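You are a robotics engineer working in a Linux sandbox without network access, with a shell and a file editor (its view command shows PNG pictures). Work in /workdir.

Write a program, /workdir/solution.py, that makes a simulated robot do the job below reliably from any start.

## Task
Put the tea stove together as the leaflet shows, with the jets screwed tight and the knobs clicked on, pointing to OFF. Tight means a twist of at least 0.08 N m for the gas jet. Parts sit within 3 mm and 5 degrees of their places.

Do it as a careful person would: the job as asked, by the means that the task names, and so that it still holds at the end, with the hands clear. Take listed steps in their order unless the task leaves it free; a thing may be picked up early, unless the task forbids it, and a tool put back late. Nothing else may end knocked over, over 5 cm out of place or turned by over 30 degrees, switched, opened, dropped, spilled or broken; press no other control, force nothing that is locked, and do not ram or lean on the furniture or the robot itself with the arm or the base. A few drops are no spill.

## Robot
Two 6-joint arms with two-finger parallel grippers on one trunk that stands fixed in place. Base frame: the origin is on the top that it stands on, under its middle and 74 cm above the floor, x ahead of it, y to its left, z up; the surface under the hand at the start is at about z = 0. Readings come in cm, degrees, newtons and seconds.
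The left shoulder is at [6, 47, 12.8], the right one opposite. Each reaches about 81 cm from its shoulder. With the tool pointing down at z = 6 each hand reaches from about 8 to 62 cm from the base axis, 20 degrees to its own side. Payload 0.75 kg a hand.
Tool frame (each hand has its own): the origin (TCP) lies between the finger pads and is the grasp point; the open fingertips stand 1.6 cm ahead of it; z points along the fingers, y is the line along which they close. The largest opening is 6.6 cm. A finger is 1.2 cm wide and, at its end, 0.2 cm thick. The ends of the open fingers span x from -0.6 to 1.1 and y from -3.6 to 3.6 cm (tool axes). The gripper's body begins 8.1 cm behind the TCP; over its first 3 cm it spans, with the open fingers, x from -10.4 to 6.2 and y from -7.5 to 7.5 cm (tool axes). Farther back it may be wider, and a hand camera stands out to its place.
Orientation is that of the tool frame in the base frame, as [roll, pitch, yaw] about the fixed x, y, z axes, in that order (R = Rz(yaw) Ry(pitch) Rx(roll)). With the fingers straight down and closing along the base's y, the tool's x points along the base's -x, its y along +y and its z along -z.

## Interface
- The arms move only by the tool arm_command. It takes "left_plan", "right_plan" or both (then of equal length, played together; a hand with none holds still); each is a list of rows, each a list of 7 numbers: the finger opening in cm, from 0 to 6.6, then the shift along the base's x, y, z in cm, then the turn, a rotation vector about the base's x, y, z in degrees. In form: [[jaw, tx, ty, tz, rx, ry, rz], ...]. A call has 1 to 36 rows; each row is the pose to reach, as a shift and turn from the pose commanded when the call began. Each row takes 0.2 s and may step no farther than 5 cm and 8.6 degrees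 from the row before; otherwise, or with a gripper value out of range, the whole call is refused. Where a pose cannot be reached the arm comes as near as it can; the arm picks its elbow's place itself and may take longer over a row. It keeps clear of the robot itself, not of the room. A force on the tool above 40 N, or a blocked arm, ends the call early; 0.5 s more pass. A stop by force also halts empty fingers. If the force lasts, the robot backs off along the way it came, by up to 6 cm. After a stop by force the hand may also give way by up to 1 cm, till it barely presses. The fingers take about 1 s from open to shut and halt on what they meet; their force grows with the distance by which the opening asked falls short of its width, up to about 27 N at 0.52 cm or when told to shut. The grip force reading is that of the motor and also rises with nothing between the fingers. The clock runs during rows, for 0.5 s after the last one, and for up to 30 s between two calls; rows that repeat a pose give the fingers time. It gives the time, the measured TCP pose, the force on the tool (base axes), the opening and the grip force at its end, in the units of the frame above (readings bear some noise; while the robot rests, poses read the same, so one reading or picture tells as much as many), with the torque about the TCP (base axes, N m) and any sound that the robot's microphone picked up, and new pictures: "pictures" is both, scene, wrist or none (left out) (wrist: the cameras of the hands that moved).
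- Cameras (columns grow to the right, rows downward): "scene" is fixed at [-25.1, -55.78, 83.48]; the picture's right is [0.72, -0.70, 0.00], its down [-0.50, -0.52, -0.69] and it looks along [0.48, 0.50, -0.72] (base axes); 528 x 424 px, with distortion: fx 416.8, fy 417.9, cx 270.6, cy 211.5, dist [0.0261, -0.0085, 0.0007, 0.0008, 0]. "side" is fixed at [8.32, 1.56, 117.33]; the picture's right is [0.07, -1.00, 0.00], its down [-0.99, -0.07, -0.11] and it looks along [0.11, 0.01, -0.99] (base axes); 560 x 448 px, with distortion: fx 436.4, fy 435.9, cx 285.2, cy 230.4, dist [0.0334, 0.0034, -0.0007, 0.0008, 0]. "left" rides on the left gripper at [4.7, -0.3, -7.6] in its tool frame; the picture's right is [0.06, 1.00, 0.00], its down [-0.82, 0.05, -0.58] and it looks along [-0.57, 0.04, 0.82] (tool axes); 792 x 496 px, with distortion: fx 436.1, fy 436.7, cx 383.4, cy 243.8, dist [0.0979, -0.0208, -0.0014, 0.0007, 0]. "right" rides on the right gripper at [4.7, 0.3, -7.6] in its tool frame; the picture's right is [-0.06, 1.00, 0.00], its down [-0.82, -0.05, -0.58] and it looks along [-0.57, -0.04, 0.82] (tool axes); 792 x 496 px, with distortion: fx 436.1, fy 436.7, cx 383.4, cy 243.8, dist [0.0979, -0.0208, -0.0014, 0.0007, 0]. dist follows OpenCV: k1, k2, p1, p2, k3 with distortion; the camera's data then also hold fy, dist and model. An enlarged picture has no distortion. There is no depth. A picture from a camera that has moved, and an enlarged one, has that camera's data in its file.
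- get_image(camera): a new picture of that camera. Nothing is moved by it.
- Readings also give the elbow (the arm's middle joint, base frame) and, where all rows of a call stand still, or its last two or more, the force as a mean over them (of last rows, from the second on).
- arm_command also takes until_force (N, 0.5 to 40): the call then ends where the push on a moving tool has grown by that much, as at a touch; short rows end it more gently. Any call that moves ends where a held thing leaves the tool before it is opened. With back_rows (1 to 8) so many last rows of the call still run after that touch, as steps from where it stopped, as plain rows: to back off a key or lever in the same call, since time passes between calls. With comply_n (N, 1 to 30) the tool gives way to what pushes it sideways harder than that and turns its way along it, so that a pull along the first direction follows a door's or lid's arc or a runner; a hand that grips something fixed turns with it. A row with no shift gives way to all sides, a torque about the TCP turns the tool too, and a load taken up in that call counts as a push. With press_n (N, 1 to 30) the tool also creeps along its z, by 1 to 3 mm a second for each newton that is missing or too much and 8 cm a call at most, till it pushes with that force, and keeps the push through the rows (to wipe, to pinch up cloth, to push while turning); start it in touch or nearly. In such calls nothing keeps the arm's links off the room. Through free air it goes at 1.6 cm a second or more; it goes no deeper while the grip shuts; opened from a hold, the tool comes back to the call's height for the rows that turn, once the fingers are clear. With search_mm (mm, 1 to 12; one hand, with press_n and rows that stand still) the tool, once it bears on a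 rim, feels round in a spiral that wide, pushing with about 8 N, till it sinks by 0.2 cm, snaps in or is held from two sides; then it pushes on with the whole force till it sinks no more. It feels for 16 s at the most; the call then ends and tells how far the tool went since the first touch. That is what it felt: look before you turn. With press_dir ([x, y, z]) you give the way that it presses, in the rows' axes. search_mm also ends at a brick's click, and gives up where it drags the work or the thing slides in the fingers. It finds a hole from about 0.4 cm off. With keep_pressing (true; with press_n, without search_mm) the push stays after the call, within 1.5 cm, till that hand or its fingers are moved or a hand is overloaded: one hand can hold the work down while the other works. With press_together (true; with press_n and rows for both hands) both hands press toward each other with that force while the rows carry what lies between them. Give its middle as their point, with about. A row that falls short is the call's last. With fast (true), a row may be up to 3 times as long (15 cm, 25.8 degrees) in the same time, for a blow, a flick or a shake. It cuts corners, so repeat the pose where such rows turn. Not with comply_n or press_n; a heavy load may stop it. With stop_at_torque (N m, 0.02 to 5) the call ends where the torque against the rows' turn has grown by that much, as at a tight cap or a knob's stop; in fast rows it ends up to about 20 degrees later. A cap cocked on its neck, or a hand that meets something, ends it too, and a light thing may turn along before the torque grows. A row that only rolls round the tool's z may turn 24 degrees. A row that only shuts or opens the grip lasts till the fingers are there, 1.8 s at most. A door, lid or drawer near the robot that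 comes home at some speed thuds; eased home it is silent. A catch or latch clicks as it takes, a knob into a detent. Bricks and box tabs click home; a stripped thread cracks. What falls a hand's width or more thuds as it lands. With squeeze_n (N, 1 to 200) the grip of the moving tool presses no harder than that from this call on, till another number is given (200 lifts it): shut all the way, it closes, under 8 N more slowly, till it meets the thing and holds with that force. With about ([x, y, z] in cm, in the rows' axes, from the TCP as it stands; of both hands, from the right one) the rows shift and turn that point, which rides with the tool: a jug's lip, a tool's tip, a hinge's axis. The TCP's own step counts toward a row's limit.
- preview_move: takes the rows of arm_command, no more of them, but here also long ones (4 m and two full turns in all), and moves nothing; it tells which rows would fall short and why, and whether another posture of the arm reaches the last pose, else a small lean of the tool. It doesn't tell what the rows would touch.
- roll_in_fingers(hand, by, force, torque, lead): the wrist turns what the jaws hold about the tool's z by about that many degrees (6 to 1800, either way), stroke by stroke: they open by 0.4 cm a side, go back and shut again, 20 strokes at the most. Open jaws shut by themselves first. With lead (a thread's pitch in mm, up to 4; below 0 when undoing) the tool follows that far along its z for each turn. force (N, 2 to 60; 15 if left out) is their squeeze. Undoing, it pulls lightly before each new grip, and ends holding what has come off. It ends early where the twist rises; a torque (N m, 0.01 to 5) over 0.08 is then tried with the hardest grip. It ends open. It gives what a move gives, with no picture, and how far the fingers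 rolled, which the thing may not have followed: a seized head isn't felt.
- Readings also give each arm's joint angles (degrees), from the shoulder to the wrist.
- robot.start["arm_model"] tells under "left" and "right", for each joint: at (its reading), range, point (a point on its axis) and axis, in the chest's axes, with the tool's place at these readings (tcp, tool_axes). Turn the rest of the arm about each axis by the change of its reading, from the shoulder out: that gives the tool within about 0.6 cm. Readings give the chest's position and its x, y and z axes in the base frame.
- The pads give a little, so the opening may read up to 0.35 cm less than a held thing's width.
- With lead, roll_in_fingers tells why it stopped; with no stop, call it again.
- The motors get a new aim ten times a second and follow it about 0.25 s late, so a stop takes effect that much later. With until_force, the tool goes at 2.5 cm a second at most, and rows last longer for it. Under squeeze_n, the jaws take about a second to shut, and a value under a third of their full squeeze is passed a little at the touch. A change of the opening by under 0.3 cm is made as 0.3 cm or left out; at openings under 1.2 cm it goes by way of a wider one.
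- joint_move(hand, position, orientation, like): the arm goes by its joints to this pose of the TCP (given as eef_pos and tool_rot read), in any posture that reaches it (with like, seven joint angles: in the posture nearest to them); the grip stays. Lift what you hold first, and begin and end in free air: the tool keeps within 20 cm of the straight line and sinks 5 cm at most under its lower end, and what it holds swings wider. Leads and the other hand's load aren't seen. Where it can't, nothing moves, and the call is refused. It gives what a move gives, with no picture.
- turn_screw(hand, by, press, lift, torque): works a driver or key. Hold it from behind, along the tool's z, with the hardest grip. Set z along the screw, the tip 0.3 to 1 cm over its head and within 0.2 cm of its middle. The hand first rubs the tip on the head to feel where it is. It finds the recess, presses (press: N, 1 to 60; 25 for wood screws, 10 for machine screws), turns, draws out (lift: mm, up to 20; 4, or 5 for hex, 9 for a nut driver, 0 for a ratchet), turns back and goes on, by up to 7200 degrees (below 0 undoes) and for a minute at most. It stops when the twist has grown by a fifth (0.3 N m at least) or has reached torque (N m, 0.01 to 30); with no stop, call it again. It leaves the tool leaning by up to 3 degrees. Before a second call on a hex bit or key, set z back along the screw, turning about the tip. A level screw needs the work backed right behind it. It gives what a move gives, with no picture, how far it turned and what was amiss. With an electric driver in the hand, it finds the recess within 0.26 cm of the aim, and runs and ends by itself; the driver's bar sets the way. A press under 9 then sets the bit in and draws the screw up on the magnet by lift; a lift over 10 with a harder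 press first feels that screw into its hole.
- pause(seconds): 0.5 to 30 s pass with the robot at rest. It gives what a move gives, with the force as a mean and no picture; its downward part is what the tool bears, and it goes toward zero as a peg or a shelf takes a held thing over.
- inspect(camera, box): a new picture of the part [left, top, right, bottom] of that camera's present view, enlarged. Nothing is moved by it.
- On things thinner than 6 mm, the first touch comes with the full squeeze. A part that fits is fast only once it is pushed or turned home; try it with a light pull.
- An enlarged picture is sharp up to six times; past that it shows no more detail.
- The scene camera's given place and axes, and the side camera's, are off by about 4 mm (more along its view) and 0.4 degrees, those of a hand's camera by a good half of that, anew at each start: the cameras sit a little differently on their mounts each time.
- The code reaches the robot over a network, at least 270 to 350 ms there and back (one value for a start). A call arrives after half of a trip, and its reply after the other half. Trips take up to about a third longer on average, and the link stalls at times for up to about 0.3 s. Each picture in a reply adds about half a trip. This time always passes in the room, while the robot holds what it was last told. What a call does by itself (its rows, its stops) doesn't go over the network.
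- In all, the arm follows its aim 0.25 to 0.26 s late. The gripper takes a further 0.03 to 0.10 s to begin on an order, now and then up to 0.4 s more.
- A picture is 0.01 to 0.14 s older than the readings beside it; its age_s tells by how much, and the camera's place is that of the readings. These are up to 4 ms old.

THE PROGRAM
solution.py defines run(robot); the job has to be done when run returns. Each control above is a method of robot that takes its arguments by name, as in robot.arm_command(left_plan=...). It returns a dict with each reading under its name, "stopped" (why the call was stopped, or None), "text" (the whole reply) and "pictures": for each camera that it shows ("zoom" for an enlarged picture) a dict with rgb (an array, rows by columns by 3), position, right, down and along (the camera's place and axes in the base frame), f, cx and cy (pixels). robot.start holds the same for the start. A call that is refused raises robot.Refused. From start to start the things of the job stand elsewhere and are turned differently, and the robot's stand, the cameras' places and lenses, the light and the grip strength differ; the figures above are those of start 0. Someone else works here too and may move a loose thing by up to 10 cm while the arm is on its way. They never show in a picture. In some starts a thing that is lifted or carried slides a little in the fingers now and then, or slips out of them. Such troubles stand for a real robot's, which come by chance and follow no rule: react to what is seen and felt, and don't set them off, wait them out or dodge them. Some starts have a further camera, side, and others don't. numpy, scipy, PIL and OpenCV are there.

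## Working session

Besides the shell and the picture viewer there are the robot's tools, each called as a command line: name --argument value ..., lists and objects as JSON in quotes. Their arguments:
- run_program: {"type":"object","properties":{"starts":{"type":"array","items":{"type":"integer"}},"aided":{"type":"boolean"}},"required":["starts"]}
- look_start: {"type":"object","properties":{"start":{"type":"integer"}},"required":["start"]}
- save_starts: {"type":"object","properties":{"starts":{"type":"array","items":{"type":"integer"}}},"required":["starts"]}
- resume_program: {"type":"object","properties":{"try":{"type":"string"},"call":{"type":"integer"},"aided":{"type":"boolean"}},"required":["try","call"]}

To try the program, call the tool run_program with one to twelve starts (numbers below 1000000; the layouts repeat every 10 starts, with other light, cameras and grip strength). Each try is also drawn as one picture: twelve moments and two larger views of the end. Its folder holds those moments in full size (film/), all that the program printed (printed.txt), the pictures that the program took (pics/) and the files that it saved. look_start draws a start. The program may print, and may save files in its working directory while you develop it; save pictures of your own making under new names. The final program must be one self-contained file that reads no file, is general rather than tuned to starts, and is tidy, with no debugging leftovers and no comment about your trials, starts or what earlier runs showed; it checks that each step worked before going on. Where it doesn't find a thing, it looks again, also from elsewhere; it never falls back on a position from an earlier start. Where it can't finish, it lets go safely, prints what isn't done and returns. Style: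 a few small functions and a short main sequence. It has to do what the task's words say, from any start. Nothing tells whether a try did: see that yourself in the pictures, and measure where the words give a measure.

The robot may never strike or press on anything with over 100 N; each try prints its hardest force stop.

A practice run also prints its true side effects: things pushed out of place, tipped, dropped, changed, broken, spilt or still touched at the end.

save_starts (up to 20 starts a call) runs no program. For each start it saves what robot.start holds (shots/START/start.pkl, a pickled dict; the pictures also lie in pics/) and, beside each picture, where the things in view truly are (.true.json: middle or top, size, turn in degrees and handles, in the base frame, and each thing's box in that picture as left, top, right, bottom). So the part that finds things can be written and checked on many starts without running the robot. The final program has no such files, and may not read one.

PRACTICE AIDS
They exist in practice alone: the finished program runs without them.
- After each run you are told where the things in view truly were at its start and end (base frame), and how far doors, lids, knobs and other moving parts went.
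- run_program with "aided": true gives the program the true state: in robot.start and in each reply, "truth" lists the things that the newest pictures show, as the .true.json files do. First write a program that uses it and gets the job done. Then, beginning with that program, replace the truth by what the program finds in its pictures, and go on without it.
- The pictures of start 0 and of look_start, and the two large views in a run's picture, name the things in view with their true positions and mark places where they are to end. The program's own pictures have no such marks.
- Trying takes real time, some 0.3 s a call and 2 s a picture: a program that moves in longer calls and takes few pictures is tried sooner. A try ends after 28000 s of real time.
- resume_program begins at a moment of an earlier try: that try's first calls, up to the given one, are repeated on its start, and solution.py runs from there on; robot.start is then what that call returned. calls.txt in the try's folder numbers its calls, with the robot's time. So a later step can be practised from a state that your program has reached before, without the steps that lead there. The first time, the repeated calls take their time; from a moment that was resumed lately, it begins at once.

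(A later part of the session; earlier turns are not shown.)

```bash
cd /workdir; cat src/6*.py src/7*.py
```

```text
# ---------------------------------------------------------------- the bench

class Bench:
    """The arms, and what is known of the table: the stove, the loose parts and the seated ones."""

    def __init__(self, arms, stove):
        self.arms, self.stove, self.loose, self.seated = arms, stove, [], []
        self.mishaps = []  # tool poses in which the present step went wrong

    def note(self, view):
        """Take in the loose parts that a view shows. Of two in one place, the better seen one stays."""
        view = view.without([(STOVE_BODY, self.stove)] + [(part.kind.shape, part.pose) for part in self.seated])
        for new in spot_parts(view, KINDS):
            rivals = [old for old in self.loose if norm(old.middle - new.middle) < 2.2]
            least = .8 if new.middle[0] > self.stove[0, 3] + 19 else .6  # the leaflet shows pictures of parts
            if new.quality > max([least] + [old.quality for old in rivals]) and new.middle[0] < self.stove[0, 3] + 27:
                self.loose = [old for old in self.loose if old not in rivals] + [new]


class Room:
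    """Tells how far points are from the things on the table, each taken as a set of upright columns."""

    CELL, CORNER = .3, np.array([-20, -80])

    def __init__(self, bench, but=None):
        x, y = np.float32(np.mgrid[:360, :534] * self.CELL + self.CORNER[:, None, None])
        columns = [(0, 0, 6, 5.3), (-1, 0, 99, 3.4)]
        for arm in bench.arms:
            columns += [(*arm.shoulder[:2], 9, 11.3), (*arm.shoulder[:2], 17, 7)]
        for part in bench.loose + bench.seated:
            if part is not but:
                columns += [(*moved(part.pose, (u, v, top))[:2], moved(part.pose, (u, v, top))[2] + radius * np.sin(np.radians(tilt_of(part.pose))), radius)
                            for u, v, top, radius in part.kind.bulk]
        local = abs(moved(inv(bench.stove), np.dstack([x, y, 0 * x])))
        self.levels = {TOP + .1: np.float32(np.maximum(local[..., 0] - 10.2, local[..., 1] - 17.1))}
        for u, v, top, radius in columns:
            level = np.ceil(top * 2 - .3) / 2
            self.levels[level] = np.minimum(self.levels.get(level, 99), np.hypot(x - float(u), y - float(v)) - radius)
        self.middle, self.mishaps = bench.stove[1, 3], bench.mishaps
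        self.leaflet = max([bench.stove[0, 3] + 19] + [part.middle[0] + 2.5 for part in bench.loose
                                                       if abs(part.middle[1] - self.middle) < 20])

    def clearance(self, frames, points):
        """The least distance to anything, for each pose of a set of points."""
        x, y, z = np.float32(np.moveaxis(frames[:, :3, :3] @ points.T + frames[:, :3, 3:], 1, 0))
        cells = tuple(np.clip((values - start) / self.CELL + .5, 0, last).astype(int)
                      for values, start, last in zip((x, y), self.CORNER, (359, 533)))
        least = np.minimum(70 - abs(y), np.maximum(self.leaflet + .3 * z - x, abs(y - self.middle) - 36))
        for top, distances in self.levels.items():
            least = np.minimum(least, np.maximum(distances[cells], z - top))
        return least.min(axis=1)


def effort(arm, room, tools, opening, lift=3):
    """How awkward it is for an arm to come down to each of these poses."""
    cost = np.full(tools.shape[:-2], np.inf)
    able = (abs(tools[..., 2, 1]) < .12) & (tools[..., 2, 2] < -.62)
    low, above, high = (arm.strain(raised(tools[able], height)) for height in (0, lift, 3 * lift))
    cost[able] = np.maximum(low, above) + np.minimum(high, 6) / 2
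    able = np.isfinite(cost)
    fingertips, body = (room.clearance(tools[able], points) for points in hand_points(opening))
    cost[able] += (4 * (1 - tools[able][:, 2, 2] ** 2) + 15 * np.exp(-3 * fingertips)
                   + np.where(body > .2, 80 * np.exp(-1.6 * body), np.inf))
    for tool in room.mishaps:
        cost[able] += 6 * np.exp(-norm((tools[able] - tool) * (1, 1, 1, .2), axis=(1, 2)) ** 2)
    return cost


def free_places(room, kind):
    """Poses on the table in which a part could be set down for a new grip."""
    spots = np.array([flat(x, y) for x in range(13, 54, 4) for y in range(-44, 45, 4)])
    rests = [flat(0, 0, 0, yaw) for yaw in range(0, 360 // kind.turns, 45)]
    if kind is JET:
        rests += [lying(0, 0, yaw) for yaw in range(0, 360, 45)]
    places = (spots[:, None] @ rests).reshape(-1, 4, 4)
    return places[room.clearance(places, np.vstack([kind.points[::5], (0, 0, 0)])) > 1.8]


def plan(bench, part, seat):
    """The first move on the easiest way of a part to its seat: the arm, its grasp, and where the part goes."""
    kind, room = part.kind, Room(bench, part)
    places = np.array([part.pose, seat, *free_places(room, kind)])
    holds = kind.spins @ np.array(kind.seating + kind.carrying)[:, None]
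    costs = np.array([[effort(arm, room, places[:, None] @ hold, kind.opening(hold[0])) for hold in holds]
                      for arm in bench.arms]).swapaxes(1, 2)
    costs[:, 1] = [seat_effort(arm, room, kind, seat, holds) for arm in bench.arms]
    costs[:, 1, len(kind.seating):] = np.inf
    best = costs.min(axis=3)
    to_go = np.where(np.arange(len(places)) == 1, 0, np.inf)
    for _ in range(3):
        onward = (best + to_go[:, None]).min(axis=1)
        to_go[2:] = np.minimum(to_go, (best + onward[:, None]).min(axis=(0, 2)) + 5)[2:]
    total = best[:, :1] + best + to_go[:, None] + .03 * norm(places[:, :3, 3] - part.middle, axis=1)[:, None]
    arm, place, grasp = np.unravel_index(total.argmin(), total.shape)
    if not np.isfinite(total.min()):
        raise Trouble(f"the {kind.name} is out of reach")
    return bench.arms[arm], holds[grasp, costs[arm, 0, grasp].argmin()], seat if place == 1 else places[place]


def seat_effort(arm, room, kind, seat, holds):
    """The effort of each hold for putting a part into its seat, where only the fingers come close to things."""
    if kind is PAN:
        return np.maximum(*(effort(arm, room, seat @ flat(-back, 0) @ holds, kind.opening()) for back in (1, kind.entry + 1)))
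    return effort(arm, room, raised(seat @ holds, 1), kind.opening(), 2)


def travel(bench, arm, goal):
    """Rise as far as needed, go across, if need be by way of the middle of the arm's range, and come down."""
    for other in bench.arms:
        if other is not arm and apart(other.tool, other.rest) > 5 and goal is not arm.rest:
            travel(bench, other, other.rest)
    room, points = Room(bench), np.vstack(hand_points(max(arm.jaw, arm.opening)))
    if arm.held:
        points = np.vstack([points, moved(arm.held.pose, arm.held.kind.points[::5])])
    start, end = arm.polar(arm.tool), arm.polar(goal)
    inward = [np.r_[np.clip(values[0] * -arm.side, -10, 60) * -arm.side, np.clip(values[1], 30, 42), values[2:]]
              for values in (start, end)]
    options = []
    for stops in ([start, end], [start, *inward, end]):
        for height in np.arange(min(start[2], end[2]), 36, 1.5):
            lifted = [np.r_[stop[:2], max(stop[2], height), stop[3:]] for stop in stops]
            options.append((height + 3 * len(stops), lifted))
    best, path = np.inf, None
    for cost, stops in sorted(options, key=lambda option: option[0]):
        if cost < best:
            tools = np.array([tool for a, b in zip(stops, stops[1:]) for tool in arm.arc(a, b)])
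            cost += 25 * max(0, 2.2 - room.clearance(tools, points).min()) + 40 * np.isinf(arm.strain(tools)).mean() ** .3
            if cost < best:
                best, path = cost, tools
    if path[0, 2, 3] > arm.tool[2, 3] + 1:
        arm.line(raised(arm.tool, path[0, 2, 3] - arm.tool[2, 3]))
    arm.follow(path)
    arm.sync()
    arm.line(goal)


def look_at(bench, target, distance, arm=None):
    """A view of a point from the easiest place at that distance."""
    arm = arm or min(bench.arms, key=lambda arm: norm(arm.shoulder - target))
    room = Room(bench)
    tools = np.array([arm.aimed(target, yaw, lean, distance) for yaw in range(-120, 121, 20) for lean in range(-45, 31, 15)])
    sight = moved(arm.mount, np.linspace((0, 0, 0), np.array([0, -.22, 1]) * (distance - 3.5), 20))
    cost = (effort(arm, room, tools, 6.6, 0) + 6 * np.exp(-room.clearance(tools, sight))
            + 6 * (1 + (tools @ arm.mount)[:, 2, 2]) + 9 * np.exp(-room.clearance(tools, hand_points(6.6)[0]) / 2))
    arm.jaw = 6.6
    travel(bench, arm, tools[cost.argmin()])
    return arm.look()


def survey(bench, distance):
    """Look all over the table."""
    for arm in bench.arms:
        for x, y in ((24, 52), (42, 52), (52, 32), (52, 10), (34, 30), (15, 27), (17, 5)):
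            bench.note(look_at(bench, np.array([x, y * arm.side, 0.]), distance, arm))


# ---------------------------------------------------------------- handling parts

TWIST = .11  # N m, for the jets


def look_again(bench, part, distance):
    """The part as it lies now, seen from a distance at its old place; or another of its kind, or None."""
    view = look_at(bench, part.middle, distance)
    bench.loose = [other for other in bench.loose if other is not part]
    known = list(bench.loose)
    bench.note(view)
    fresh = [new for new in bench.loose if new.kind is part.kind and all(norm(new.middle - old.middle) > 2.2 for old in known)]
    if fresh:
        return min(fresh, key=lambda new: norm(new.middle - part.middle))
    fit = fit_again(view, part)
    NOTE("again", view, [(part.kind.shape, fit.pose)], fit, gap(part.pose, fit.pose))
    if fit.quality > .7 and fit.share > .6:
        bench.loose.append(Part(part.kind, fit.pose, fit.quality))
        return bench.loose[-1]
    return None


def locate(bench, kind, seat):
    """The loose part of a kind that is nearest to a seat, as seen just now."""
    distances = [27, 40, 34]
    for _ in range(8):
        known = [part for part in bench.loose if part.kind is kind]
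        if known:
            old = min(known, key=lambda part: abs(part.middle[1] - 3 * seat[1, 3] + 2 * bench.stove[1, 3]) - 60 * part.quality)
            near = 20 + 1.5 * kind.bulk[0][3]
            part = look_again(bench, old, near)
            if not part and (part := look_again(bench, old, 36)):
                part = look_again(bench, part, near + 5)
            if part:
                return part
        elif distances:
            survey(bench, distances.pop())
    print(f"No {kind.name} was found.")
    return None


def pick(bench, arm, part, grasp):
    """Take a part from where it rests."""
    kind = part.kind
    arm.jaw = kind.opening(grasp)
    travel(bench, arm, raised(part.pose @ grasp, 3.2))
    view = arm.look()
    fit = fit_again(view, part)
    NOTE("pick", view, [(kind.shape, fit.pose)], fit, gap(part.pose, fit.pose))
    if fit.quality < .55:
        raise Trouble(f"the {kind.name} is not where it was")
    part.pose = fit.pose
    goal = part.pose @ grasp
    arm.settle(raised(goal, 2.2))
    if arm.advance(goal) > .4:
        raise Trouble(f"the fingers met something on the way to the {kind.name}")
    arm.grip(0)
    NOTE("gripped", arm.opening, gap(arm.tool, goal))
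    if not -.5 < arm.opening - kind.span(grasp) < .25:
        raise Trouble(f"the fingers missed the {kind.name}")
    bench.loose.remove(part)
    arm.held = Part(kind, inv(arm.tool) @ part.pose)
    arm.line(raised(arm.tool, 2), .5)


def measure_held(arm, view):
    """Find how the held part sits in the fingers."""
    shape, pads = arm.held.kind.shape, arm.tool @ pose((.3, 0, 1))
    guess = arm.tool @ arm.held.pose
    fit = Fit(view, shape, guess, (.4, .2, .4, 1, 2, 3), (14, 9, 5, 3, 2), pads)
    if fit.quality < .7:
        guesses = [slid(view, shape, pads @ pose(turn=(0, turn, 0)) @ inv(pads) @ guess, 60)[1] for turn in range(-24, 25, 8)]
        fit = max([fit] + [Fit(view, shape, guess, (.6, .2, .6, 2, 8, 5), (20, 14, 9, 5, 3, 2), pads) for guess in guesses],
                  key=lambda fit: fit.quality)
    NOTE("held", view, [(shape, fit.pose)], fit, gap(arm.held.pose, inv(arm.tool) @ fit.pose))
    if fit.quality > .45:
        arm.held.pose = inv(arm.tool) @ fit.pose


def seat_in_view(bench, arm, view, seat, hiding):
    """Where a seat lies, as the stove shows in this view."""
    view = view.without(hiding + [(part.kind.shape, part.pose) for part in bench.seated], 6)
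    fit = sight_stove(arm, view, bench.stove, .8)
    NOTE("stove", view, [(STOVE, fit.pose)], fit, gap(seat, fit.pose @ inv(bench.stove) @ seat))
    return fit.pose @ inv(bench.stove) @ seat if fit.quality > .5 else seat


def release(bench, arm):
    """Open the fingers and lift them clear; tell what they held."""
    part, arm.held = arm.held and Part(arm.held.kind, arm.tool @ arm.held.pose), None
    bench.loose += [part] if part else []
    arm.grip(min(arm.opening + 1.5, 6.6))
    arm.line(raised(arm.tool, 3.5), .6)
    return part


def set_down(bench, arm, place):
    """Put the held part on the table."""
    kind = arm.held.kind
    tools = place @ kind.spins @ inv(arm.held.pose)
    place = place @ kind.spins[effort(arm, Room(bench), tools, arm.opening + 1.5).argmin()]
    travel(bench, arm, raised(place @ inv(arm.held.pose), 3))
    measure_held(arm, arm.look())
    goal = place @ inv(arm.held.pose)
    arm.settle(raised(goal, 1.5))
    left = arm.advance(goal, force=4, snug=.3, beyond=.5)
    NOTE("set down", left)
    return release(bench, arm)


def insert(bench, arm, seat):
    """Steer the held part into its seat, and let go of it once it is home."""
    kind = arm.held.kind
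    way = seat[:3, 0] if kind is PAN else DOWN
    seat = seat @ kind.spins[seat_effort(arm, Room(bench), kind, seat, kind.spins @ inv(arm.held.pose)).argmin()]
    start = kind.entry + .9
    travel(bench, arm, raised(shifted(seat, -way * start), 3) @ inv(arm.held.pose))
    for _ in range(4):
        for above in (1.2, 0):
            view = arm.look()
            measure_held(arm, view)
            goal = seat_in_view(bench, arm, view, seat, [(kind.shape, arm.tool @ arm.held.pose)]) @ inv(arm.held.pose)
            arm.settle(raised(shifted(goal, -way * start), above))
        if bring_home(arm, goal, way):
            return release(bench, arm)
        arm.line(shifted(arm.tool, way * (gap(arm.tool, goal)[:3] @ way - start)), .4)
        arm.line(raised(shifted(goal, -way * start), 1.5), .6)
    raise Trouble(f"the {kind.name} does not go into its seat")


def bring_home(arm, goal, way):
    """Screw on, click on, slide in or lower the held part, as its kind needs; tell whether it got there."""
    kind = arm.held.kind
    if kind is JET:
        return arm.advance(goal, way, 4, kind.entry - .15, 1) < .5 and screw_in(arm)
    if kind is KNOB:
        arm.advance(goal, way, 4, kind.entry - .15, 1)
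        return arm.click_in()
    if kind is PAN:
        return arm.advance(goal, way, 7, .4, 1) < .4
    if arm.advance(raised(goal, .1), way, 7) > .2:
        return False
    arm.settle(raised(goal, .08))
    NOTE("lowered", gap(arm.tool, goal))
    return True


def screw_in(arm):
    """Turn the held jet in strokes of the wrist; tell whether it stood firm, and again in a fresh grip."""
    start, total, was_firm = arm.tool, 0, False
    for _ in range(9):
        before = arm.joints[5]
        firm = arm.twist(TWIST)
        total += before - arm.joints[5]
        NOTE("stroke", before - arm.joints[5], firm, arm.tool[:3, 3] - start[:3, 3], arm.opening)
        if was_firm and firm and before - arm.joints[5] < 30:
            return True
        was_firm = firm
        arm.grip(2.8)
        arm.roll(min(155, arm.joints[5] + (90 if firm else 360)), 22)
        goal = raised(start @ flat(0, 0, 0, heading((inv(start) @ arm.tool)[:, 0])), -min(total / 5000, .2))
        arm.settle(raised(goal, .7), .1)
        arm.advance(goal)
        arm.grip(0)
        if arm.opening < 1:
            raise Trouble("the gas jet came off its stud")
    return False


def is_seated(bench, arm, part, seat):
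    """Look whether a part that was just let go sits in its seat."""
    kind = part.kind
    shape, target = (kind.shape[1:], moved(seat, (-1, 0, 2))) if kind is PAN else (kind.shape, part.middle)
    for distance in (15, 20):
        view = look_at(bench, target, distance + 1.5 * kind.bulk[0][3], arm)
        fit = Fit(view, shape, part.pose, (.4, .4, .3, 4, 4, 6), (14, 9, 5, 3, 2), flat(*target))
        off = inv(seat_in_view(bench, arm, view, seat, [(shape, fit.pose)])) @ fit.pose
        NOTE("check", view, [(shape, fit.pose)], fit, np.r_[off[:3, 3], turn_of(off)])
        turned = abs(wrapped(heading(off[:, 0]), 360 / kind.turns)) * (kind.turns <= 4)
        if fit.quality > .5 and abs(off[:3, 3]).max() < .3 and turned < 4 and (kind is PAN or tilt_of(off) < 5):
            return True
    part.pose = fit.pose
    return False


def free_hand(bench, arm):
    """After trouble, let go safely: what is still held goes on the table, what is lost is noted for a search."""
    with suppress(Trouble):
        if arm.held and arm.opening > .3:
            places = free_places(Room(bench), arm.held.kind)
            costs = effort(arm, Room(bench), places @ inv(arm.held.pose), arm.opening + 1.5)
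            set_down(bench, arm, places[costs.argmin()])
    if arm.held and arm.opening <= .3:
        arm.held.pose = inv(arm.tool) @ flat(*arm.tool[:2, 3])
    with suppress(Trouble):
        if arm.held or arm.jaw < 6.6:
            release(bench, arm)


def install(bench, kind, seat):
    """Bring a part of a kind into its seat, by way of the table where it needs a new grip; tell whether it is there."""
    part, bench.mishaps = None, []
    for _ in range(12):
        try:
            part = part or locate(bench, kind, seat)
            if not part:
                break
            arm, grasp, place = plan(bench, part, seat)
            NOTE("plan", kind.name, arm.name, part.middle, arm.polar(part.pose @ grasp), "seat" if place is seat else place[:3, 3])
            pick(bench, arm, part, grasp)
            part = insert(bench, arm, seat) if place is seat else set_down(bench, arm, place)
            if place is seat and (kind is JET or is_seated(bench, arm, part, seat)):
                bench.loose.remove(part)
                bench.seated.append(Part(kind, seat))
                return True
        except Trouble as trouble:
            print(f"Trying again, as {trouble}.")
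            NOTE("RETRY", trouble)
            part = None
            for arm in bench.arms:
                bench.mishaps.append(arm.tool)
                free_hand(bench, arm)
    return False


def steps(stove):
    """The leaflet's steps, as kinds of part and their seats."""
    for kinds, spots, height, yaw in ((JET, BURNERS, PLATE, 0), (CUP, BURNERS, PLATE, 0), (CROWNS, BURNERS, 7.72, 0),
                                      (CAPS, BURNERS, 9.12, 0), (SUPPORT, BURNERS, TOP, 45), (KNOB, SPINDLES, TOP + .1, 0)):
        for size, spot in spots.items():
            yield kinds[size] if isinstance(kinds, dict) else kinds, stove @ flat(*spot, height, yaw)
    yield PAN, stove @ flat(-10, 0, .3)


def get_ready(robot):
    """Find the stove, calibrate both arms on it, and find the parts."""
    arms = [Arm(robot, name) for name in ("left", "right")]
    for arm in arms:
        arm.sync()
        arm.swing(raised(arm.tool, max(0, 24 - arm.tool[2, 3])))
        arm.swing(arm.rest)
    views = [View(robot.get_image(camera=name)["pictures"][name]) for name in ("side", "scene") if name in robot.start["pictures"]]
    fit = max(map(find_stove, views), key=lambda fit: fit.quality)
    bench = Bench(arms, flat(*fit.pose[:2, 3], 0, heading(fit.pose[:, 0])))
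    for arm in arms:
        calibrate(arm, bench.stove)
        travel(bench, arm, arm.rest)
    survey(bench, 34)
    return bench
```

```bash
cd /workdir; ls runs | tr '\n' ' '; echo; grep -l roll_in_fingers runs/*/calls.txt | head; grep -l roll_in_fingers dev/*.py; ls dev
```

```text
002_start0 003_start1 004_start0 005_start0 006_start3 007_start3 008_start0 009_start0 010_start0 011_start0 012_start1 013_start1 014_start1 015_start1 016_start1 017_start1 018_start1 019_start1 020_start1 021_start1 021_start4 022_start1 022_start4 023_start1 024_start1 025_start10 025_start12 025_start13 025_start14 025_start15 025_start16 026_start15 027_start0 028_start16 029_start16 030_start20 030_start21 030_start22 030_start23 030_start24 030_start25 030_start26 030_start27 030_start28 030_start29 031_start28 032_start28 033_start28 
runs/016_start1/calls.txt
runs/017_start1/calls.txt
a1.pkl
a1.py
a2.pkl
a2.py
a3.pkl
a3.py
a4.py
a5.py
ba.py
base0.py
cam0.py
devtools.py
e1.py
e2.py
e3.py
e4.py
e5.py
e6.py
f1.py
f2.py
f3.py
f4.py
fit0.py
hooks0.py
hooks1.py
k1.py
kin0.py
last.py
lib.py
p1.py
q1.py
q2.py
show.py
show2.py
t1.py
t2.py
t3.py
t4.py
t5.py
t6.py
t7.py
t8.py
t9.py
x1.py
x2.py
x3.py
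x4.py
x5.py
x6.py
```

```bash
cd /workdir; cat nn.sh states.sh; cat dev/show2.py; grep -E "plan|stroke|RETRY|TROUBLE|STATE|gripped" runs/030_start28/notes.txt | cut -c1-170 | head -50
```

```text
#!/bin/bash
# nn.sh run from-state to-state [max lines]
sed -n "/STATE $2\$/,/STATE $3\$/p" runs/$1/notes.txt | grep -v -E " (seen|stove) " | cut -c1-${5:-190} | head -${4:-40}
#!/bin/bash
# list the checkpoints of a run with their call numbers
grep STATE runs/$1*/notes.txt | while read t s k; do echo "state $k t=$t call $(grep " $t s" runs/$1*/calls.txt | tail -1 | cut -d' ' -f1)"; done
import pickle,sys,numpy as np
np.set_printoptions(precision=2,suppress=True,linewidth=220)
S=pickle.load(open('/workdir/runs/%s/steps.pkl'%sys.argv[1],'rb')); t0,t1=map(float,sys.argv[2:4])
for s,n in zip(S,S[1:]):
    if t0<=s['t']<=t1: print('%6.1f'%s['t'],s['tool'][:3,3],'F',s['force'].round(),'w%.2f'%s['opening'],'q6 %4.0f'%s['joints'][5],'lag',(n['aim']-s['joints']) if n['arm']==s['arm'] else '', 'STOP' if 'stopped' in s['text'] else '')
 251.2 STATE 0
 266.0 plan gas jet left [35.91 42.68  0.65] [ -8.73  30.39   1.83 -59.58  -0.02   0.01  -0.  ] [36.19 43.19  0.8 ]
 286.4 gripped 2.22 [ 0.01 -0.01  0.03 -0.34 -0.06 -0.28]
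 311.4 plan gas jet left [37.   44.    0.46] [-3.87 31.94  1.24 49.14  0.03 42.38  0.01] [37. 44.  0.]
 342.1 gripped 1.45 [-0.06  0.03 -0.06  0.53 -0.11  0.65]
 377.6 plan gas jet left [37.02 43.97  1.16] [-5.57 31.16  2.55 -9.05  0.28 -4.56 -0.01] seat
 401.8 gripped 1.47 [-0.01  0.08 -0.    0.23 -0.01  0.16]
 433.1 stroke 154.94 False [-0.21  0.12 -0.07] 1.47
 455.3 stroke 311.08 False [ 0.01  0.04 -0.27] 1.43
 479.3 stroke 311.18 False [ 0.31 -0.08 -0.26] 1.43
 501.9 stroke 305.52 True [-0.03  0.05 -0.49] 1.45
 517.1 stroke 1.52 True [-0.11  0.03 -0.5 ] 1.45
 520.7 STATE 1
 537.1 plan gas jet right [ 35.49 -39.68   0.64] [ 15.51  30.27   1.72 -81.49  -0.   -48.01   0.  ] [ 37. -44.   0.]
 562.8 gripped 1.45 [-0.04 -0.13 -0.02  0.36  0.18 -0.24]
 590.5 plan gas jet right [ 37.05 -43.88   1.  ] [ 5.69 31.2   2.4   8.79 -0.39 -4.45  0.02] seat
 613.2 gripped 1.45 [ 0.05  0.03  0.14 -0.04  0.48 -0.37]
 664.5 RETRY the right arm stopped: stopped in row 11 (right hand): the held thing left the tool; the commanded pose is now the measured one
1120.4 TROUBLE 1 gas jet
```

```bash
cd /workdir; grep -h roll_in_fingers runs/01[67]*/calls.txt | head -5 | cut -c1-300; cat runs/016_start1/printed.txt | cut -c1-260 | head -40; echo ------; cat runs/017_start1/printed.txt | cut -c1-260 | head -40
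```

```text
219 469.8 s roll_in_fingers
220 492.9 s roll_in_fingers
221 515.1 s roll_in_fingers
222 536.7 s roll_in_fingers
219 444.5 s roll_in_fingers
real 295s, cpu 10s, sim 550s, calls 137
------
90 444.5 [ 42.14  28.66  77.06   2.69  72.46 -87.74] [42.16 13.56  7.96] [ 4.9 -4.1  3.4] [0.22, 0.15, -0.03] 2.48 0.1 fingers rolled: 90.0 | strokes: 2
180 478.3 [  42.38   28.74   76.86    2.73   72.39 -174.9 ] [42.09 13.33  7.99] [ 0.7 -0.4 -0.8] [-0.15, 0.14, 0.04] 1.48 15.3 fingers rolled: 63.0 | strokes: 4 | stopped: the arm has no room for the strokes
180 t 501.4 [  42.51   28.7    77.      2.45   72.62 -174.88] [41.98 13.42  7.96] [-1.9  3.8  0.6] [-0.19, 0.03, -0.01] 1.48 16.2 fingers rolled: 3.0 | strokes: 3 | stopped: the arm has no room for the strokes
180 l 525.6 [  43.16   28.75   76.99    0.92   72.94 -174.76] [41.88 13.46  7.93] [-1.7  1.7  0.2] [-0.26, 0.03, 0.04] 1.48 15.6 fingers rolled: 3.0 | strokes: 3 | stopped: the arm has no room for the strokes
```

```bash
cd /workdir; for s in 20 21 22 23 24 25 26 27 29; do echo == $s; grep -E "plan|stroke|RETRY|TROUBLE|STATE" runs/030_start$s/notes.txt | sed -e 's/the commanded pose.*//' -e 's/  */ /g' | cut -c1-140 | head -16; done
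```

```text
== 20
 254.7 STATE 0
 274.6 plan gas jet left [15.1 6.15 0.68] [-77.62 42.12 1.86 -24.11 0.01 0. 0. ] [49. 42.85 0.8 ]
 328.4 plan gas jet left [49.03 44.03 0.6 ] [ -2.8 43.07 1.68 -86.77 0.04 -48.3 -0.02] [45. 44. 0.]
 396.4 plan gas jet left [45.18 43.99 1. ] [-4.38 39.26 2.39 4.6 -0.01 -4.1 0. ] seat
 455.5 stroke 164.21 False [-0.19 0.15 -0.12] 1.49
 478.8 stroke 311.12 False [-0.05 0.07 -0.11] 1.46
 503.7 stroke 311.43 False [-0.01 0.05 -0.25] 1.46
 523.3 stroke 308.72 True [-0.18 0.16 -0.09] 1.49
 541.5 stroke 36.09 True [-0.08 0.08 -0.61] 1.46
 559.2 stroke 104.45 True [-0.94 -0.11 -0.62] 1.46
 577.4 stroke 31.25 True [-0.15 -0.04 -0.27] 1.49
 604.1 stroke 188.73 False [-0.17 0.2 -0.27] 1.49
 628.7 stroke 311.76 False [-0.67 -1.09 0.02] 0.00
 650.5 RETRY the left arm stopped: stopped in row 18 (left hand): the held thing left the tool; 
 704.6 plan gas jet right [ 33.09 -33.25 0.68] [ 26.45 30.53 1.86 -57.53 -0. -0. 0. ] [ 37. -38.85 0.8 ]
 759.5 plan gas jet right [ 36.94 -40. 0.71] [ 10.63 31.46 1.49 -100.92 -0.12 42.06 -0.04] [21. 12. 0.]
== 21
 257.5 STATE 0
 274.8 plan gas jet left [24. 14.59 0.67] [-60.54 37.15 1.85 74.89 0. -0.02 -0. ] [17.81 24.81 0.8 ]
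 325.5 plan gas jet left [17.02 24.04 0.69] [-66.9 25.89 1.48 -68.11 -0.5 41.82 -0.19] [17. 20. 0.]
 383.3 plan gas jet left [17.03 19.95 1.16] [-67.87 29.19 2.56 7.79 -0.35 -4.32 0.01] seat
 411.3 RETRY the left arm stopped: stopped in row 5 (left hand): the held thing left the tool; 
 420.8 plan gas jet left [17.41 16.6 0.74] [-68.99 32.61 1.92 62.61 0. -0.02 -0. ] [17.81 24.81 0.8 ]
 475.6 plan gas jet left [16.98 23.88 0.65] [-67.13 26.02 1.43 -67.83 -0.97 41.68 -0.37] [17. 12. 0.]
 535.6 plan gas jet left [16.96 11.94 1.17] [-72.66 36.72 2.56 -18.09 -0.38 -3.92 0.01] seat
 590.6 stroke 155.97 False [-0.11 0.06 -0.12] 1.44
 615.4 stroke 311.02 False [ 0.04 -0. -0.21] 1.44
 638.9 stroke 311.82 False [ 0.05 -0. -0.41] 1.44
 663.7 RETRY the left arm stopped: stopped in row 16 (left hand): the held thing left the tool; 
 724.9 plan gas jet right [ 54.81 -14.51 0.66] [ 33.83 58.05 1.73 161.11 0.01 15. 0. ] [ 40.19 -43.19 0.8 ]
 784.0 plan gas jet right [ 40.99 -43.94 0.54] [ 3.53 35.9 1.33 -48.36 0.02 41.91 0.01] [13. 20. 0.]
 850.2 plan gas jet left [13.15 20.31 1.1 ] [-74.99 27.67 2.5 -46.05 1.53 -2.86 -0.04] seat
 972.0 RETRY the gas jet does not go into its seat
== 22
 269.1 STATE 0
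 288.5 plan gas jet left [24.5 6.95 0.72] [-65.12 44.12 2.05 80.74 0. -10.01 -0. ] [13.81 24.81 0.8 ]
 344.0 plan gas jet left [13.04 23.99 0.32] [-75.44 24.66 1.09 -59.22 0.32 42.11 0.12] [13. 16. 0.]
 410.0 plan gas jet left [13.03 15.64 1.23] [-77.37 32.11 2.62 1.98 -0.17 -4.5 0.01] seat
 842.5 RETRY the gas jet does not go into its seat
 900.6 plan gas jet right [15.72 -3.86 0.63] [ 77.34 44.28 1.97 29.3 0.01 -10. -0. ] [ 14.15 -16. 0.8 ]
 924.5 RETRY the right arm stopped: stopped in row 6 (right hand): the held thing left the tool; 
 972.7 plan gas jet left [ 14.93 -10.45 0.71] [-81.17 57.86 2.01 1.2 -0.01 -25. 0. ] [18.15 12. 0.8 ]
1044.5 plan gas jet left [17.11 12.07 0.38] [-73.65 36.39 1.46 73.18 0.05 -48.27 -0.02] [13. 16. 0.]
1099.0 plan gas jet left [12.98 15.96 2.8 ] [-77.35 31.78 4.2 1.81 -0.56 -4.66 0.02] seat
1108.1 RETRY the gas jet is not where it was
1119.1 plan gas jet left [12.31 18.99 0.69] [ -78.46 28.56 1.75 -104.69 -0.02 15. -0. ] [13.81 28.81 0.8 ]
1175.7 plan gas jet left [13.05 27.99 0.53] [-72.67 20.8 1.3 -62.4 -0.3 42.12 -0.11] [21. 24. 0.]
1231.9 plan gas jet left [21.13 24. 1.18] [-56.66 27.5 2.57 -3.52 -0.19 -4.21 0.01] seat
1292.0 stroke 209.45 False [-0.27 0.06 -0.1 ] 1.48
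1317.6 stroke 310.50 False [-0.11 -0.01 -0.43] 1.46
== 23
 271.3 STATE 0
 289.7 plan gas jet left [19.6 17.59 0.66] [-64.93 32.65 1.84 29.81 -0. -0.03 0. ] [13. 21.15 0.8 ]
 332.3 plan gas jet left [13. 19.88 0.7 ] [-76.14 29.17 1.48 -14.2 -0.25 41.94 -0.1 ] [13. 16. 0.]
 388.0 plan gas jet left [13.03 15.95 1.14] [-77.24 31.8 2.54 2.22 -0.14 -4.8 0.01] seat
 447.0 stroke 147.15 False [-0.16 0.16 -0.06] 1.46
 469.4 stroke 310.90 False [ 0.02 0.05 -0.46] 1.44
 492.8 stroke 311.13 False [-0. 0.11 -0.33] 1.46
 514.9 stroke 305.91 True [-0.03 0.07 -0.75] 1.44
 528.9 stroke 2.51 True [-0.04 0.13 -0.51] 1.48
 532.6 STATE 1
 551.7 plan gas jet right [ 27.19 -14.53 0.7 ] [ 57.58 38.41 1.77 127.01 0.02 15. 0. ] [ 14.15 -20. 0.8 ]
 609.4 plan gas jet right [ 12.96 -19.99 0.36] [ 77.97 27.63 1.14 101.68 -0.07 41.84 -0.03] [ 13. -20. 0.]
 666.7 plan gas jet right [ 13.07 -19.86 1.17] [75.43 28.02 2.57 0.45 0.56 -4.07 -0.02] seat
 730.2 stroke 160.52 True [-0.14 -0.13 -0.05] 1.44
 752.0 stroke 92.25 False [ 0.06 -0.1 0.03] 1.44
 775.7 stroke 311.81 False [ 0.21 0.05 -0.05] 1.40
== 24
 263.6 STATE 0
 281.7 plan gas jet left [17.9 13.39 0.64] [-70.05 35.74 1.82 73.38 -0. -0.02 0. ] [16.19 23.19 0.8 ]
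 335.2 plan gas jet left [17.04 24. 0.77] [-62.55 25.24 1.86 -72.6 0.12 -47.95 -0.05] [21. 28. 0.]
 393.3 plan gas jet left [20.98 28.01 1.05] [-51.76 24.15 2.45 6.42 -0.27 -4.33 0.01] seat
 470.8 stroke 160.91 False [-0.13 0.05 -0.11] 1.46
 494.9 stroke 311.19 False [-0.09 0.06 -0.29] 1.46
 520.6 stroke 310.55 False [-0.05 0.02 -0.26] 1.46
 544.6 stroke 280.84 True [ 0.07 0.04 -0.26] 1.49
 563.0 RETRY the left arm stopped: stopped in row 9 (left hand): the held thing left the tool; 
 592.3 RETRY a move of the left arm was refused: row 18 steps farther than a row can; nothing moved
 608.9 plan gas jet right [ 27.48 -33.94 0.68] [ 30.81 25.47 1.95 -32.71 0.01 5. 0. ] [ 29. -45.15 0.8 ]
 652.8 plan gas jet right [ 29.09 -43.97 0.49] [10.39 23.46 1.27 79.66 0.72 41.93 0.27] [21. 12. 0.]
 727.0 plan gas jet left [21.01 12.3 1.14] [-66.71 37.8 2.53 67.93 -0.81 -5.2 0.04] seat
 768.8 RETRY the left arm stopped: stopped in row 5 (left hand): the held thing left the tool; 
 786.6 plan gas jet left [19.33 7.79 0.69] [-71.36 41.69 1.87 -16.73 -0. 0. -0. ] [20.19 27.19 0.8 ]
 841.3 plan gas jet left [20.99 28.03 0.7 ] [-48.88 24.06 1.49 93.7 0.08 41.74 0.03] [49. 44. 0.]
== 25
 257.0 STATE 0
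 275.1 plan gas jet left [22.95 3.72 0.65] [-69.09 46.63 1.93 -69.43 0.01 5. 0. ] [14.15 16. 0.8 ]
 323.0 plan gas jet left [12.97 16.18 0.57] [ -79.4 31.36 1.35 -100.51 -0.03 42.24 -0.01] [13. -4. 0.]
 378.7 plan gas jet right [13.02 -4.01 1.15] [80.72 43.53 2.54 -4.47 0.03 -3.93 -0. ] seat
 456.3 stroke 144.99 False [-0.15 -0.13 0.13] 1.50
 477.5 stroke 311.48 False [-0.11 -0.15 -0.25] 1.50
 503.1 stroke 311.28 False [-0.16 -0.12 -0.19] 1.50
 525.7 stroke 310.85 False [-0.14 -0.14 -0.2 ] 1.50
 548.0 stroke 311.82 False [-0.29 0.03 0.59] 1.44
 577.0 stroke 310.56 False [-0.19 0.08 -0.34] 1.38
 598.2 stroke 310.88 False [-0.4 0.03 -0.58] 1.38
 613.5 RETRY the gas jet came off its stud
 657.9 plan gas jet right [ 28.56 -40.25 0.64] [ 16.39 23.83 1.82 -19.8 0. -0.02 -0. ] [ 22.15 -24. 0.8 ]
 701.0 plan gas jet right [ 21.03 -24.02 0.75] [ 58.94 26.81 1.54 121.34 0.12 41.91 0.05] [ 25. -28. 0.]
 771.8 plan gas jet right [ 25. -28.15 1.26] [44.77 26.74 2.66 0.34 0.38 -4.16 -0.01] seat
 800.1 RETRY the right arm stopped: stopped in row 5 (right hand): the held thing left the tool; 
== 26
 258.4 STATE 0
 274.6 plan gas jet left [42.12 30.12 0.7 ] [-24.63 39.85 1.88 93.58 0.02 0. 0. ] [14.15 16. 0.8 ]
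 333.7 plan gas jet left [13.07 15.96 0.34] [-78.68 31.67 1.43 78.81 0.05 -47.81 -0.02] [13. 20. 0.]
 394.4 plan gas jet left [13. 19.86 1.04] [-75.55 28.08 2.42 0.68 -0.22 -0.25 0. ] seat
 452.0 stroke 152.66 False [-0.24 0.12 -0.06] 1.46
 476.5 stroke 311.24 False [ 0.03 0.08 -0.21] 1.44
 502.5 stroke 311.80 False [-0.01 0.1 -0.29] 1.44
 529.7 stroke 299.01 True [-0.02 0.11 -0.37] 1.44
 546.9 stroke 45.53 True [-0.51 -0.23 -0.42] 1.46
 565.5 stroke 43.93 True [-0.15 -0.1 -0.45] 1.46
 585.2 stroke 89.28 True [-0.17 -0.39 -0.51] 1.46
 604.9 stroke 3.94 True [-0.02 0.09 -0.5 ] 1.46
 608.7 STATE 1
 625.4 plan gas jet right [ 21.49 -15.79 0.65] [ 63.54 34.89 1.98 -27.05 0.03 -10. -0. ] [ 13.81 -24.81 0.8 ]
 676.4 plan gas jet right [ 13.15 -23.69 0.46] [ 74.68 24.76 1.55 -119.91 -1.05 -47.34 0.46] [ 13. -24. 0.]
 742.2 plan gas jet right [ 13.03 -24.09 0.64] [72.94 23.93 2.04 2.1 0.07 -4.22 -0. ] seat
== 27
 262.1 STATE 0
 279.7 plan gas jet left [24.77 13.92 0.66] [-60.44 38.02 1.88 -11.27 0.02 -15. -0. ] [36.19 39.19 0.8 ]
 328.1 plan gas jet left [36.93 39.96 0.51] [-11.02 32.37 1.29 56.09 0.19 41.96 0.07] [49. 44. 0.]
 385.4 plan gas jet left [49.13 44.02 1.09] [-3.94 43.2 2.48 4.63 0.56 -4.77 -0.02] seat
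 441.4 stroke 161.88 False [-0.03 0.02 0.01] 1.44
 461.5 stroke 311.30 False [-0.03 0.04 0.01] 1.45
 483.3 stroke 311.20 False [ 0.07 -0.01 -0.08] 1.44
 505.2 stroke 298.13 True [ 0.11 -0.01 -0.27] 1.45
 519.7 stroke 8.18 True [-0.09 -0.14 -0.47] 1.48
 524.3 STATE 1
 532.7 plan gas jet left [15.47 2.37 0.66] [-77.81 45.86 1.84 35.37 -0. -0.02 0. ] [13. 21.15 0.8 ]
 580.3 plan gas jet right [12.98 19.96 0.7 ] [ 83.97 66.47 1.78 6.33 -0.16 -48.27 0.07] [ 13. -16. 0.]
 697.2 plan gas jet right [ 13. -15.93 1.14] [77.32 31.83 2.53 -2.12 0.58 -4.1 -0.02] seat
 757.5 stroke 153.42 False [0.2 0.02 0.25] 1.47
 781.1 stroke 311.71 False [-0.16 -0.14 -0.25] 1.50
 806.7 stroke 312.73 False [-0.12 -0.11 -0.25] 1.45
== 29
 266.7 STATE 0
 274.8 plan gas jet right [25.19 -3.74 0.66] [ 66.19 47.05 1.97 -18.93 -0. -25. 0. ] [ 28.19 -39.19 0.8 ]
 332.2 plan gas jet right [ 29.24 -39.85 0.51] [ 14.62 24.89 1.29 -59.41 -0.32 41.79 -0.12] [17. 20. 0.]
 393.5 plan gas jet left [17.12 20.06 1.17] [-67.62 29.15 2.57 -6.74 -0.62 -3.5 0.02] seat
 462.4 stroke 157.11 False [-0.14 0.09 -0.07] 1.46
 481.2 stroke 310.95 False [ 0.02 0.03 -0.27] 1.46
 509.2 stroke 311.18 False [ 0.02 0.06 -0.02] 1.46
 534.8 stroke 285.43 True [ 0.12 0.06 -0.55] 1.46
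 549.0 stroke 4.81 True [-0.04 0.07 -0.15] 1.46
 552.8 STATE 1
 570.0 plan gas jet right [ 34.35 -36.72 0.64] [ 19.75 30.44 1.82 -14.42 -0. -0.01 0. ] [ 33. -34.85 0.8 ]
 614.4 plan gas jet right [ 32.92 -36.01 0.79] [ 20.59 28.77 1.87 69.79 -0.27 -47.94 0.12] [ 29. -36. 0.]
 671.0 plan gas jet right [ 29.05 -36.04 1.09] [25.37 25.49 2.49 4.84 -0.26 -4.39 0.01] seat
 727.7 stroke 156.96 False [-0.35 -0.27 -0.02] 1.48
 750.4 stroke 311.85 False [ 0.14 -0.1 -0.13] 1.43
 777.1 stroke 312.67 False [-0.04 -0.17 -0.27] 1.46
```

```bash
cd /workdir; grep -h " search" runs/02[789]*/notes.txt runs/02[789]*/printed.txt | cut -c1-420 | head -5; grep -E "adv|held|stove|twist|stroke" runs/030_start27/notes.txt | sed -n '/^ 73[0-9]/,/^ 79[0-9]/p' | cut -c1-220 | head -20;  grep -E "adv|held|stove|twist|stroke" runs/030_start25/notes.txt | sed -n '/^ 4[23][0-9]/,/^ 47[0-9]/p' | cut -c1-220 | head -20
```

```text
 322.2 search ['the left tool went since the first touch: [-0.04, 0.02, -0.09]', 'heard: snap', 'stopped in row 6 (left hand): it sank and bears again, or is held from two sides; the commanded pose is now the measured one'] [ 1.  -1.5  3.4]
 357.4 search ['the left tool went since the first touch: [-0.16, 0.01, -0.95]', 'heard: snap', 'stopped in row 6 (left hand): it sank and bears again, or is held from two sides; the commanded pose is now the measured one'] [ 3.2 -4.5  6.4]
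 395.6 search ['the left tool went since the first touch: [-0.01, 0.0, -0.11]', 'heard: snap', 'stopped in row 6 (left hand): it sank and bears again, or is held from two sides; the commanded pose is now the measured one'] [ 3.2 -3.3  5.4]
 424.5 search ['the left tool went since the first touch: [-0.04, 0.13, -0.95]', 'heard: snap', 'stopped in row 6 (left hand): it sank and bears again, or is held from two sides; the commanded pose is now the measured one'] [ 1.  -1.5  4.2]
 517.6 search ['the right tool went since the first touch: [-0.05, -0.07, -0.13]', 'heard: snap', 'stopped in row 6 (right hand): it sank and bears again, or is held from two sides; the commanded pose is now the measured one'] [-3.9 -8.9 -4.9]
 735.8 held #31 q1.00 n20 s0.42 [ 0.03  0.05 -0.11  0.09  0.24  0.12]
 735.8 stove #32 q0.95 n184 s0.15 [ 0.01  0.01 -0.02  0.09 -0.07  0.01]
 739.6 held #33 q0.90 n20 s0.42 [ 0.01  0.   -0.03 -0.06  0.04  0.38]
 739.6 stove #34 q1.00 n156 s0.12 [-0.02  0.01  0.01  0.07 -0.07  0.06]
 749.3   adv [-0.03  0.   -0.23 -0.12  0.16  0.04] 1.40:4 1.18:4 0.97:4 0.82:3 0.57:4 0.24:7 0.23:10 0.23:9
 751.9 twist -28.41 0.94
 757.5 twist -156.78 0.23
 757.5 stroke 153.42 False [0.2  0.02 0.25] 1.47
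 771.1   adv [ 0.03  0.08  0.14  0.43 -0.41  0.4 ] 0.64:2 0.45:3 0.32:2 0.18:2 -0.14:1
 781.1 twist -156.43 0.30
 781.1 stroke 311.71 False [-0.16 -0.14 -0.25] 1.50
 795.5   adv [ 0.03  0.01  0.05 -0.58  0.56  0.31] 0.61:1 0.56:4 0.20:3 0.08:1 -0.05:2
 427.8 held #21 q0.85 n20 s0.41 [ 0.01  0.13 -0.12 -0.15  0.17 -0.09]
 427.8 stove #22 q0.99 n174 s0.05 [0.08 0.07 0.03 0.02 0.08 0.2 ]
 432.2 held #23 q1.00 n20 s0.41 [ 0.    0.01 -0.01 -0.17 -0.02  0.12]
 432.2 stove #24 q0.99 n185 s0.05 [0.04 0.03 0.01 0.07 0.19 0.1 ]
 445.8   adv [ 0.01 -0.01 -0.28  0.19  0.47  0.16] 1.19:4 0.83:3 0.81:1 0.42:4 0.38:4 0.35:2 0.33:3 0.28:7 0.27:10 0.28:7
 448.9 twist -44.30 0.58
 452.7 twist -94.60 0.87
 456.3 twist -155.15 0.27
 456.3 stroke 144.99 False [-0.15 -0.13  0.13] 1.50
 468.9   adv [ 0.09  0.02  0.31 -0.39  0.41  0.17] 0.61:5 0.37:2 0.09:2 0.18:-4 -0.31:4
 477.5 twist -156.61 0.04
```

```bash
cd /workdir; for s in 20 21 22 23 24 25 26 27 28 29; do awk -v s=$s '/adv/{last=$0} /twist/{ if(!f){print s, last; f=1} } /plan/{f=0}' runs/030_start$s/notes.txt | sed -e 's/  */ /g' | cut -c1-170 | head -3; done; ls runs/030_start27 | tr '\n' ' ' | cut -c1-600; tail -30 runs/030_start27/printed.txt | cut -c1-200
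```

```text
20 450.4 adv [-0.02 -0.02 -0.24 -0.57 -0.46 -0.26] 1.15:4 0.94:4 0.84:5 0.65:4 0.55:5 0.45:3 0.24:6 0.24:9 0.24:5
21 584.9 adv [ 0.01 -0.04 -0.3 0.01 0.06 0.13] 1.30:4 1.10:5 0.83:4 0.60:4 0.32:1 0.32:8 0.31:10 0.30:7
22 1284.4 adv [-0.02 0. -0.26 -0.32 -0.21 0.1 ] 1.02:-3 0.96:-1 0.95:0 0.83:2 0.40:3 0.26:9
22 1811.8 adv [-0.02 -0.01 -0.2 0.35 0.17 0.01] 1.28:4 1.11:5 0.89:5 0.64:4 0.58:3 0.39:4 0.19:2 0.20:6 0.20:8 0.19:14 0.20:4
23 441.1 adv [ 0.03 -0.04 -0.31 0.72 0.51 -0.21] 1.44:2 0.91:2 0.90:4 0.30:-0 0.31:-1 0.30:3 0.31:5 0.31:4 0.30:8 0.31:-4
23 720.7 adv [ 0.01 -0.05 -0.42 0.28 0.25 -0.08] 1.44:3 1.11:0 0.71:-0 0.70:-1 0.42:2 0.42:4 0.42:3
24 465.6 adv [-0.01 -0.04 -0.33 -0.16 -0.44 -0.15] 1.28:4 0.81:1 0.71:-1 0.38:2 0.33:10 0.33:4
25 445.8 adv [ 0.01 -0.01 -0.28 0.19 0.47 0.16] 1.19:4 0.83:3 0.81:1 0.42:4 0.38:4 0.35:2 0.33:3 0.28:7 0.27:10 0.28:7
26 447.0 adv [ 0.03 -0.06 -0.27 0.15 -0.1 -0.04] 1.25:4 0.96:4 0.86:4 0.71:4 0.62:8 0.47:4 0.27:6 0.26:11 0.27:9
26 802.0 adv [-0.01 -0.02 -0.27 0.4 -0.39 -0.36] 1.61:5 1.44:2 0.70:2 0.68:-3 0.46:-4 0.27:11 0.27:10
27 436.6 adv [ 0.07 -0.06 -0.4 0.05 -0.11 -0. ] 1.29:3 1.13:-1 0.70:2 0.38:7 0.40:-2
27 749.3 adv [-0.03 0. -0.23 -0.12 0.16 0.04] 1.40:4 1.18:4 0.97:4 0.82:3 0.57:4 0.24:7 0.23:10 0.23:9
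28 427.9 adv [-0.02 -0.02 -0.31 -0.28 0.24 -0.03] 1.26:3 1.21:3 1.02:5 0.77:3 0.72:4 0.53:5 0.31:6 0.31:8 0.31:8
28 657.7 adv [ 0.06 0.03 -0.35 -0.67 0.73 0.53] 1.31:1 1.00:-0 1.04:0 0.90:0 0.54:-1 0.36:2 0.36:2 0.36:6 0.35:0
29 457.8 adv [-0. 0.01 -0.24 0.38 0.59 0.13] 0.85:3 0.75:1 0.75:5 0.24:-1 0.25:3 0.25:6 0.24:6 0.24:5
29 720.8 adv [-0.02 -0.02 -0.26 0.03 -0.11 0.57] 1.24:4 1.04:4 0.76:3 0.55:4 0.42:2 0.28:4 0.26:8 0.26:10 0.26:5
calls.txt film film.png n001_seen.jpg n002_seen.jpg n003_seen.jpg n004_seen.jpg n005_seen.jpg n006_seen.jpg n007_seen.jpg n008_seen.jpg n009_seen.jpg n010_seen.jpg n011_seen.jpg n012_seen.jpg n013_seen.jpg n014_seen.jpg n015_seen.jpg n016_pick.jpg n017_held.jpg n018_pick.jpg n019_held.jpg n020_pick.jpg n021_held.jpg n022_stove.jpg n023_held.jpg n024_stove.jpg n025_seen.jpg n026_pick.jpg n027_held.jpg n028_pick.jpg n029_held.jpg n030_pick.jpg n031_held.jpg n032_stove.jpg n033_held.jpg n034_stove.jpg n035_held.jpg n036_stove.jpg n037_held.jpg n038_stove.jpg n039_held.jpg n040_stove.jpg n041_held
Trying again, as the right arm stopped: stopped in row 2 (right hand): the force on the tool passed its limit at 40 N (the readings are from after the stop); the commanded pose is now the measured one
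No gas jet was found.
TROUBLE 1 gas jet
real 1423s, cpu 107s, sim 1798s, calls 970
```

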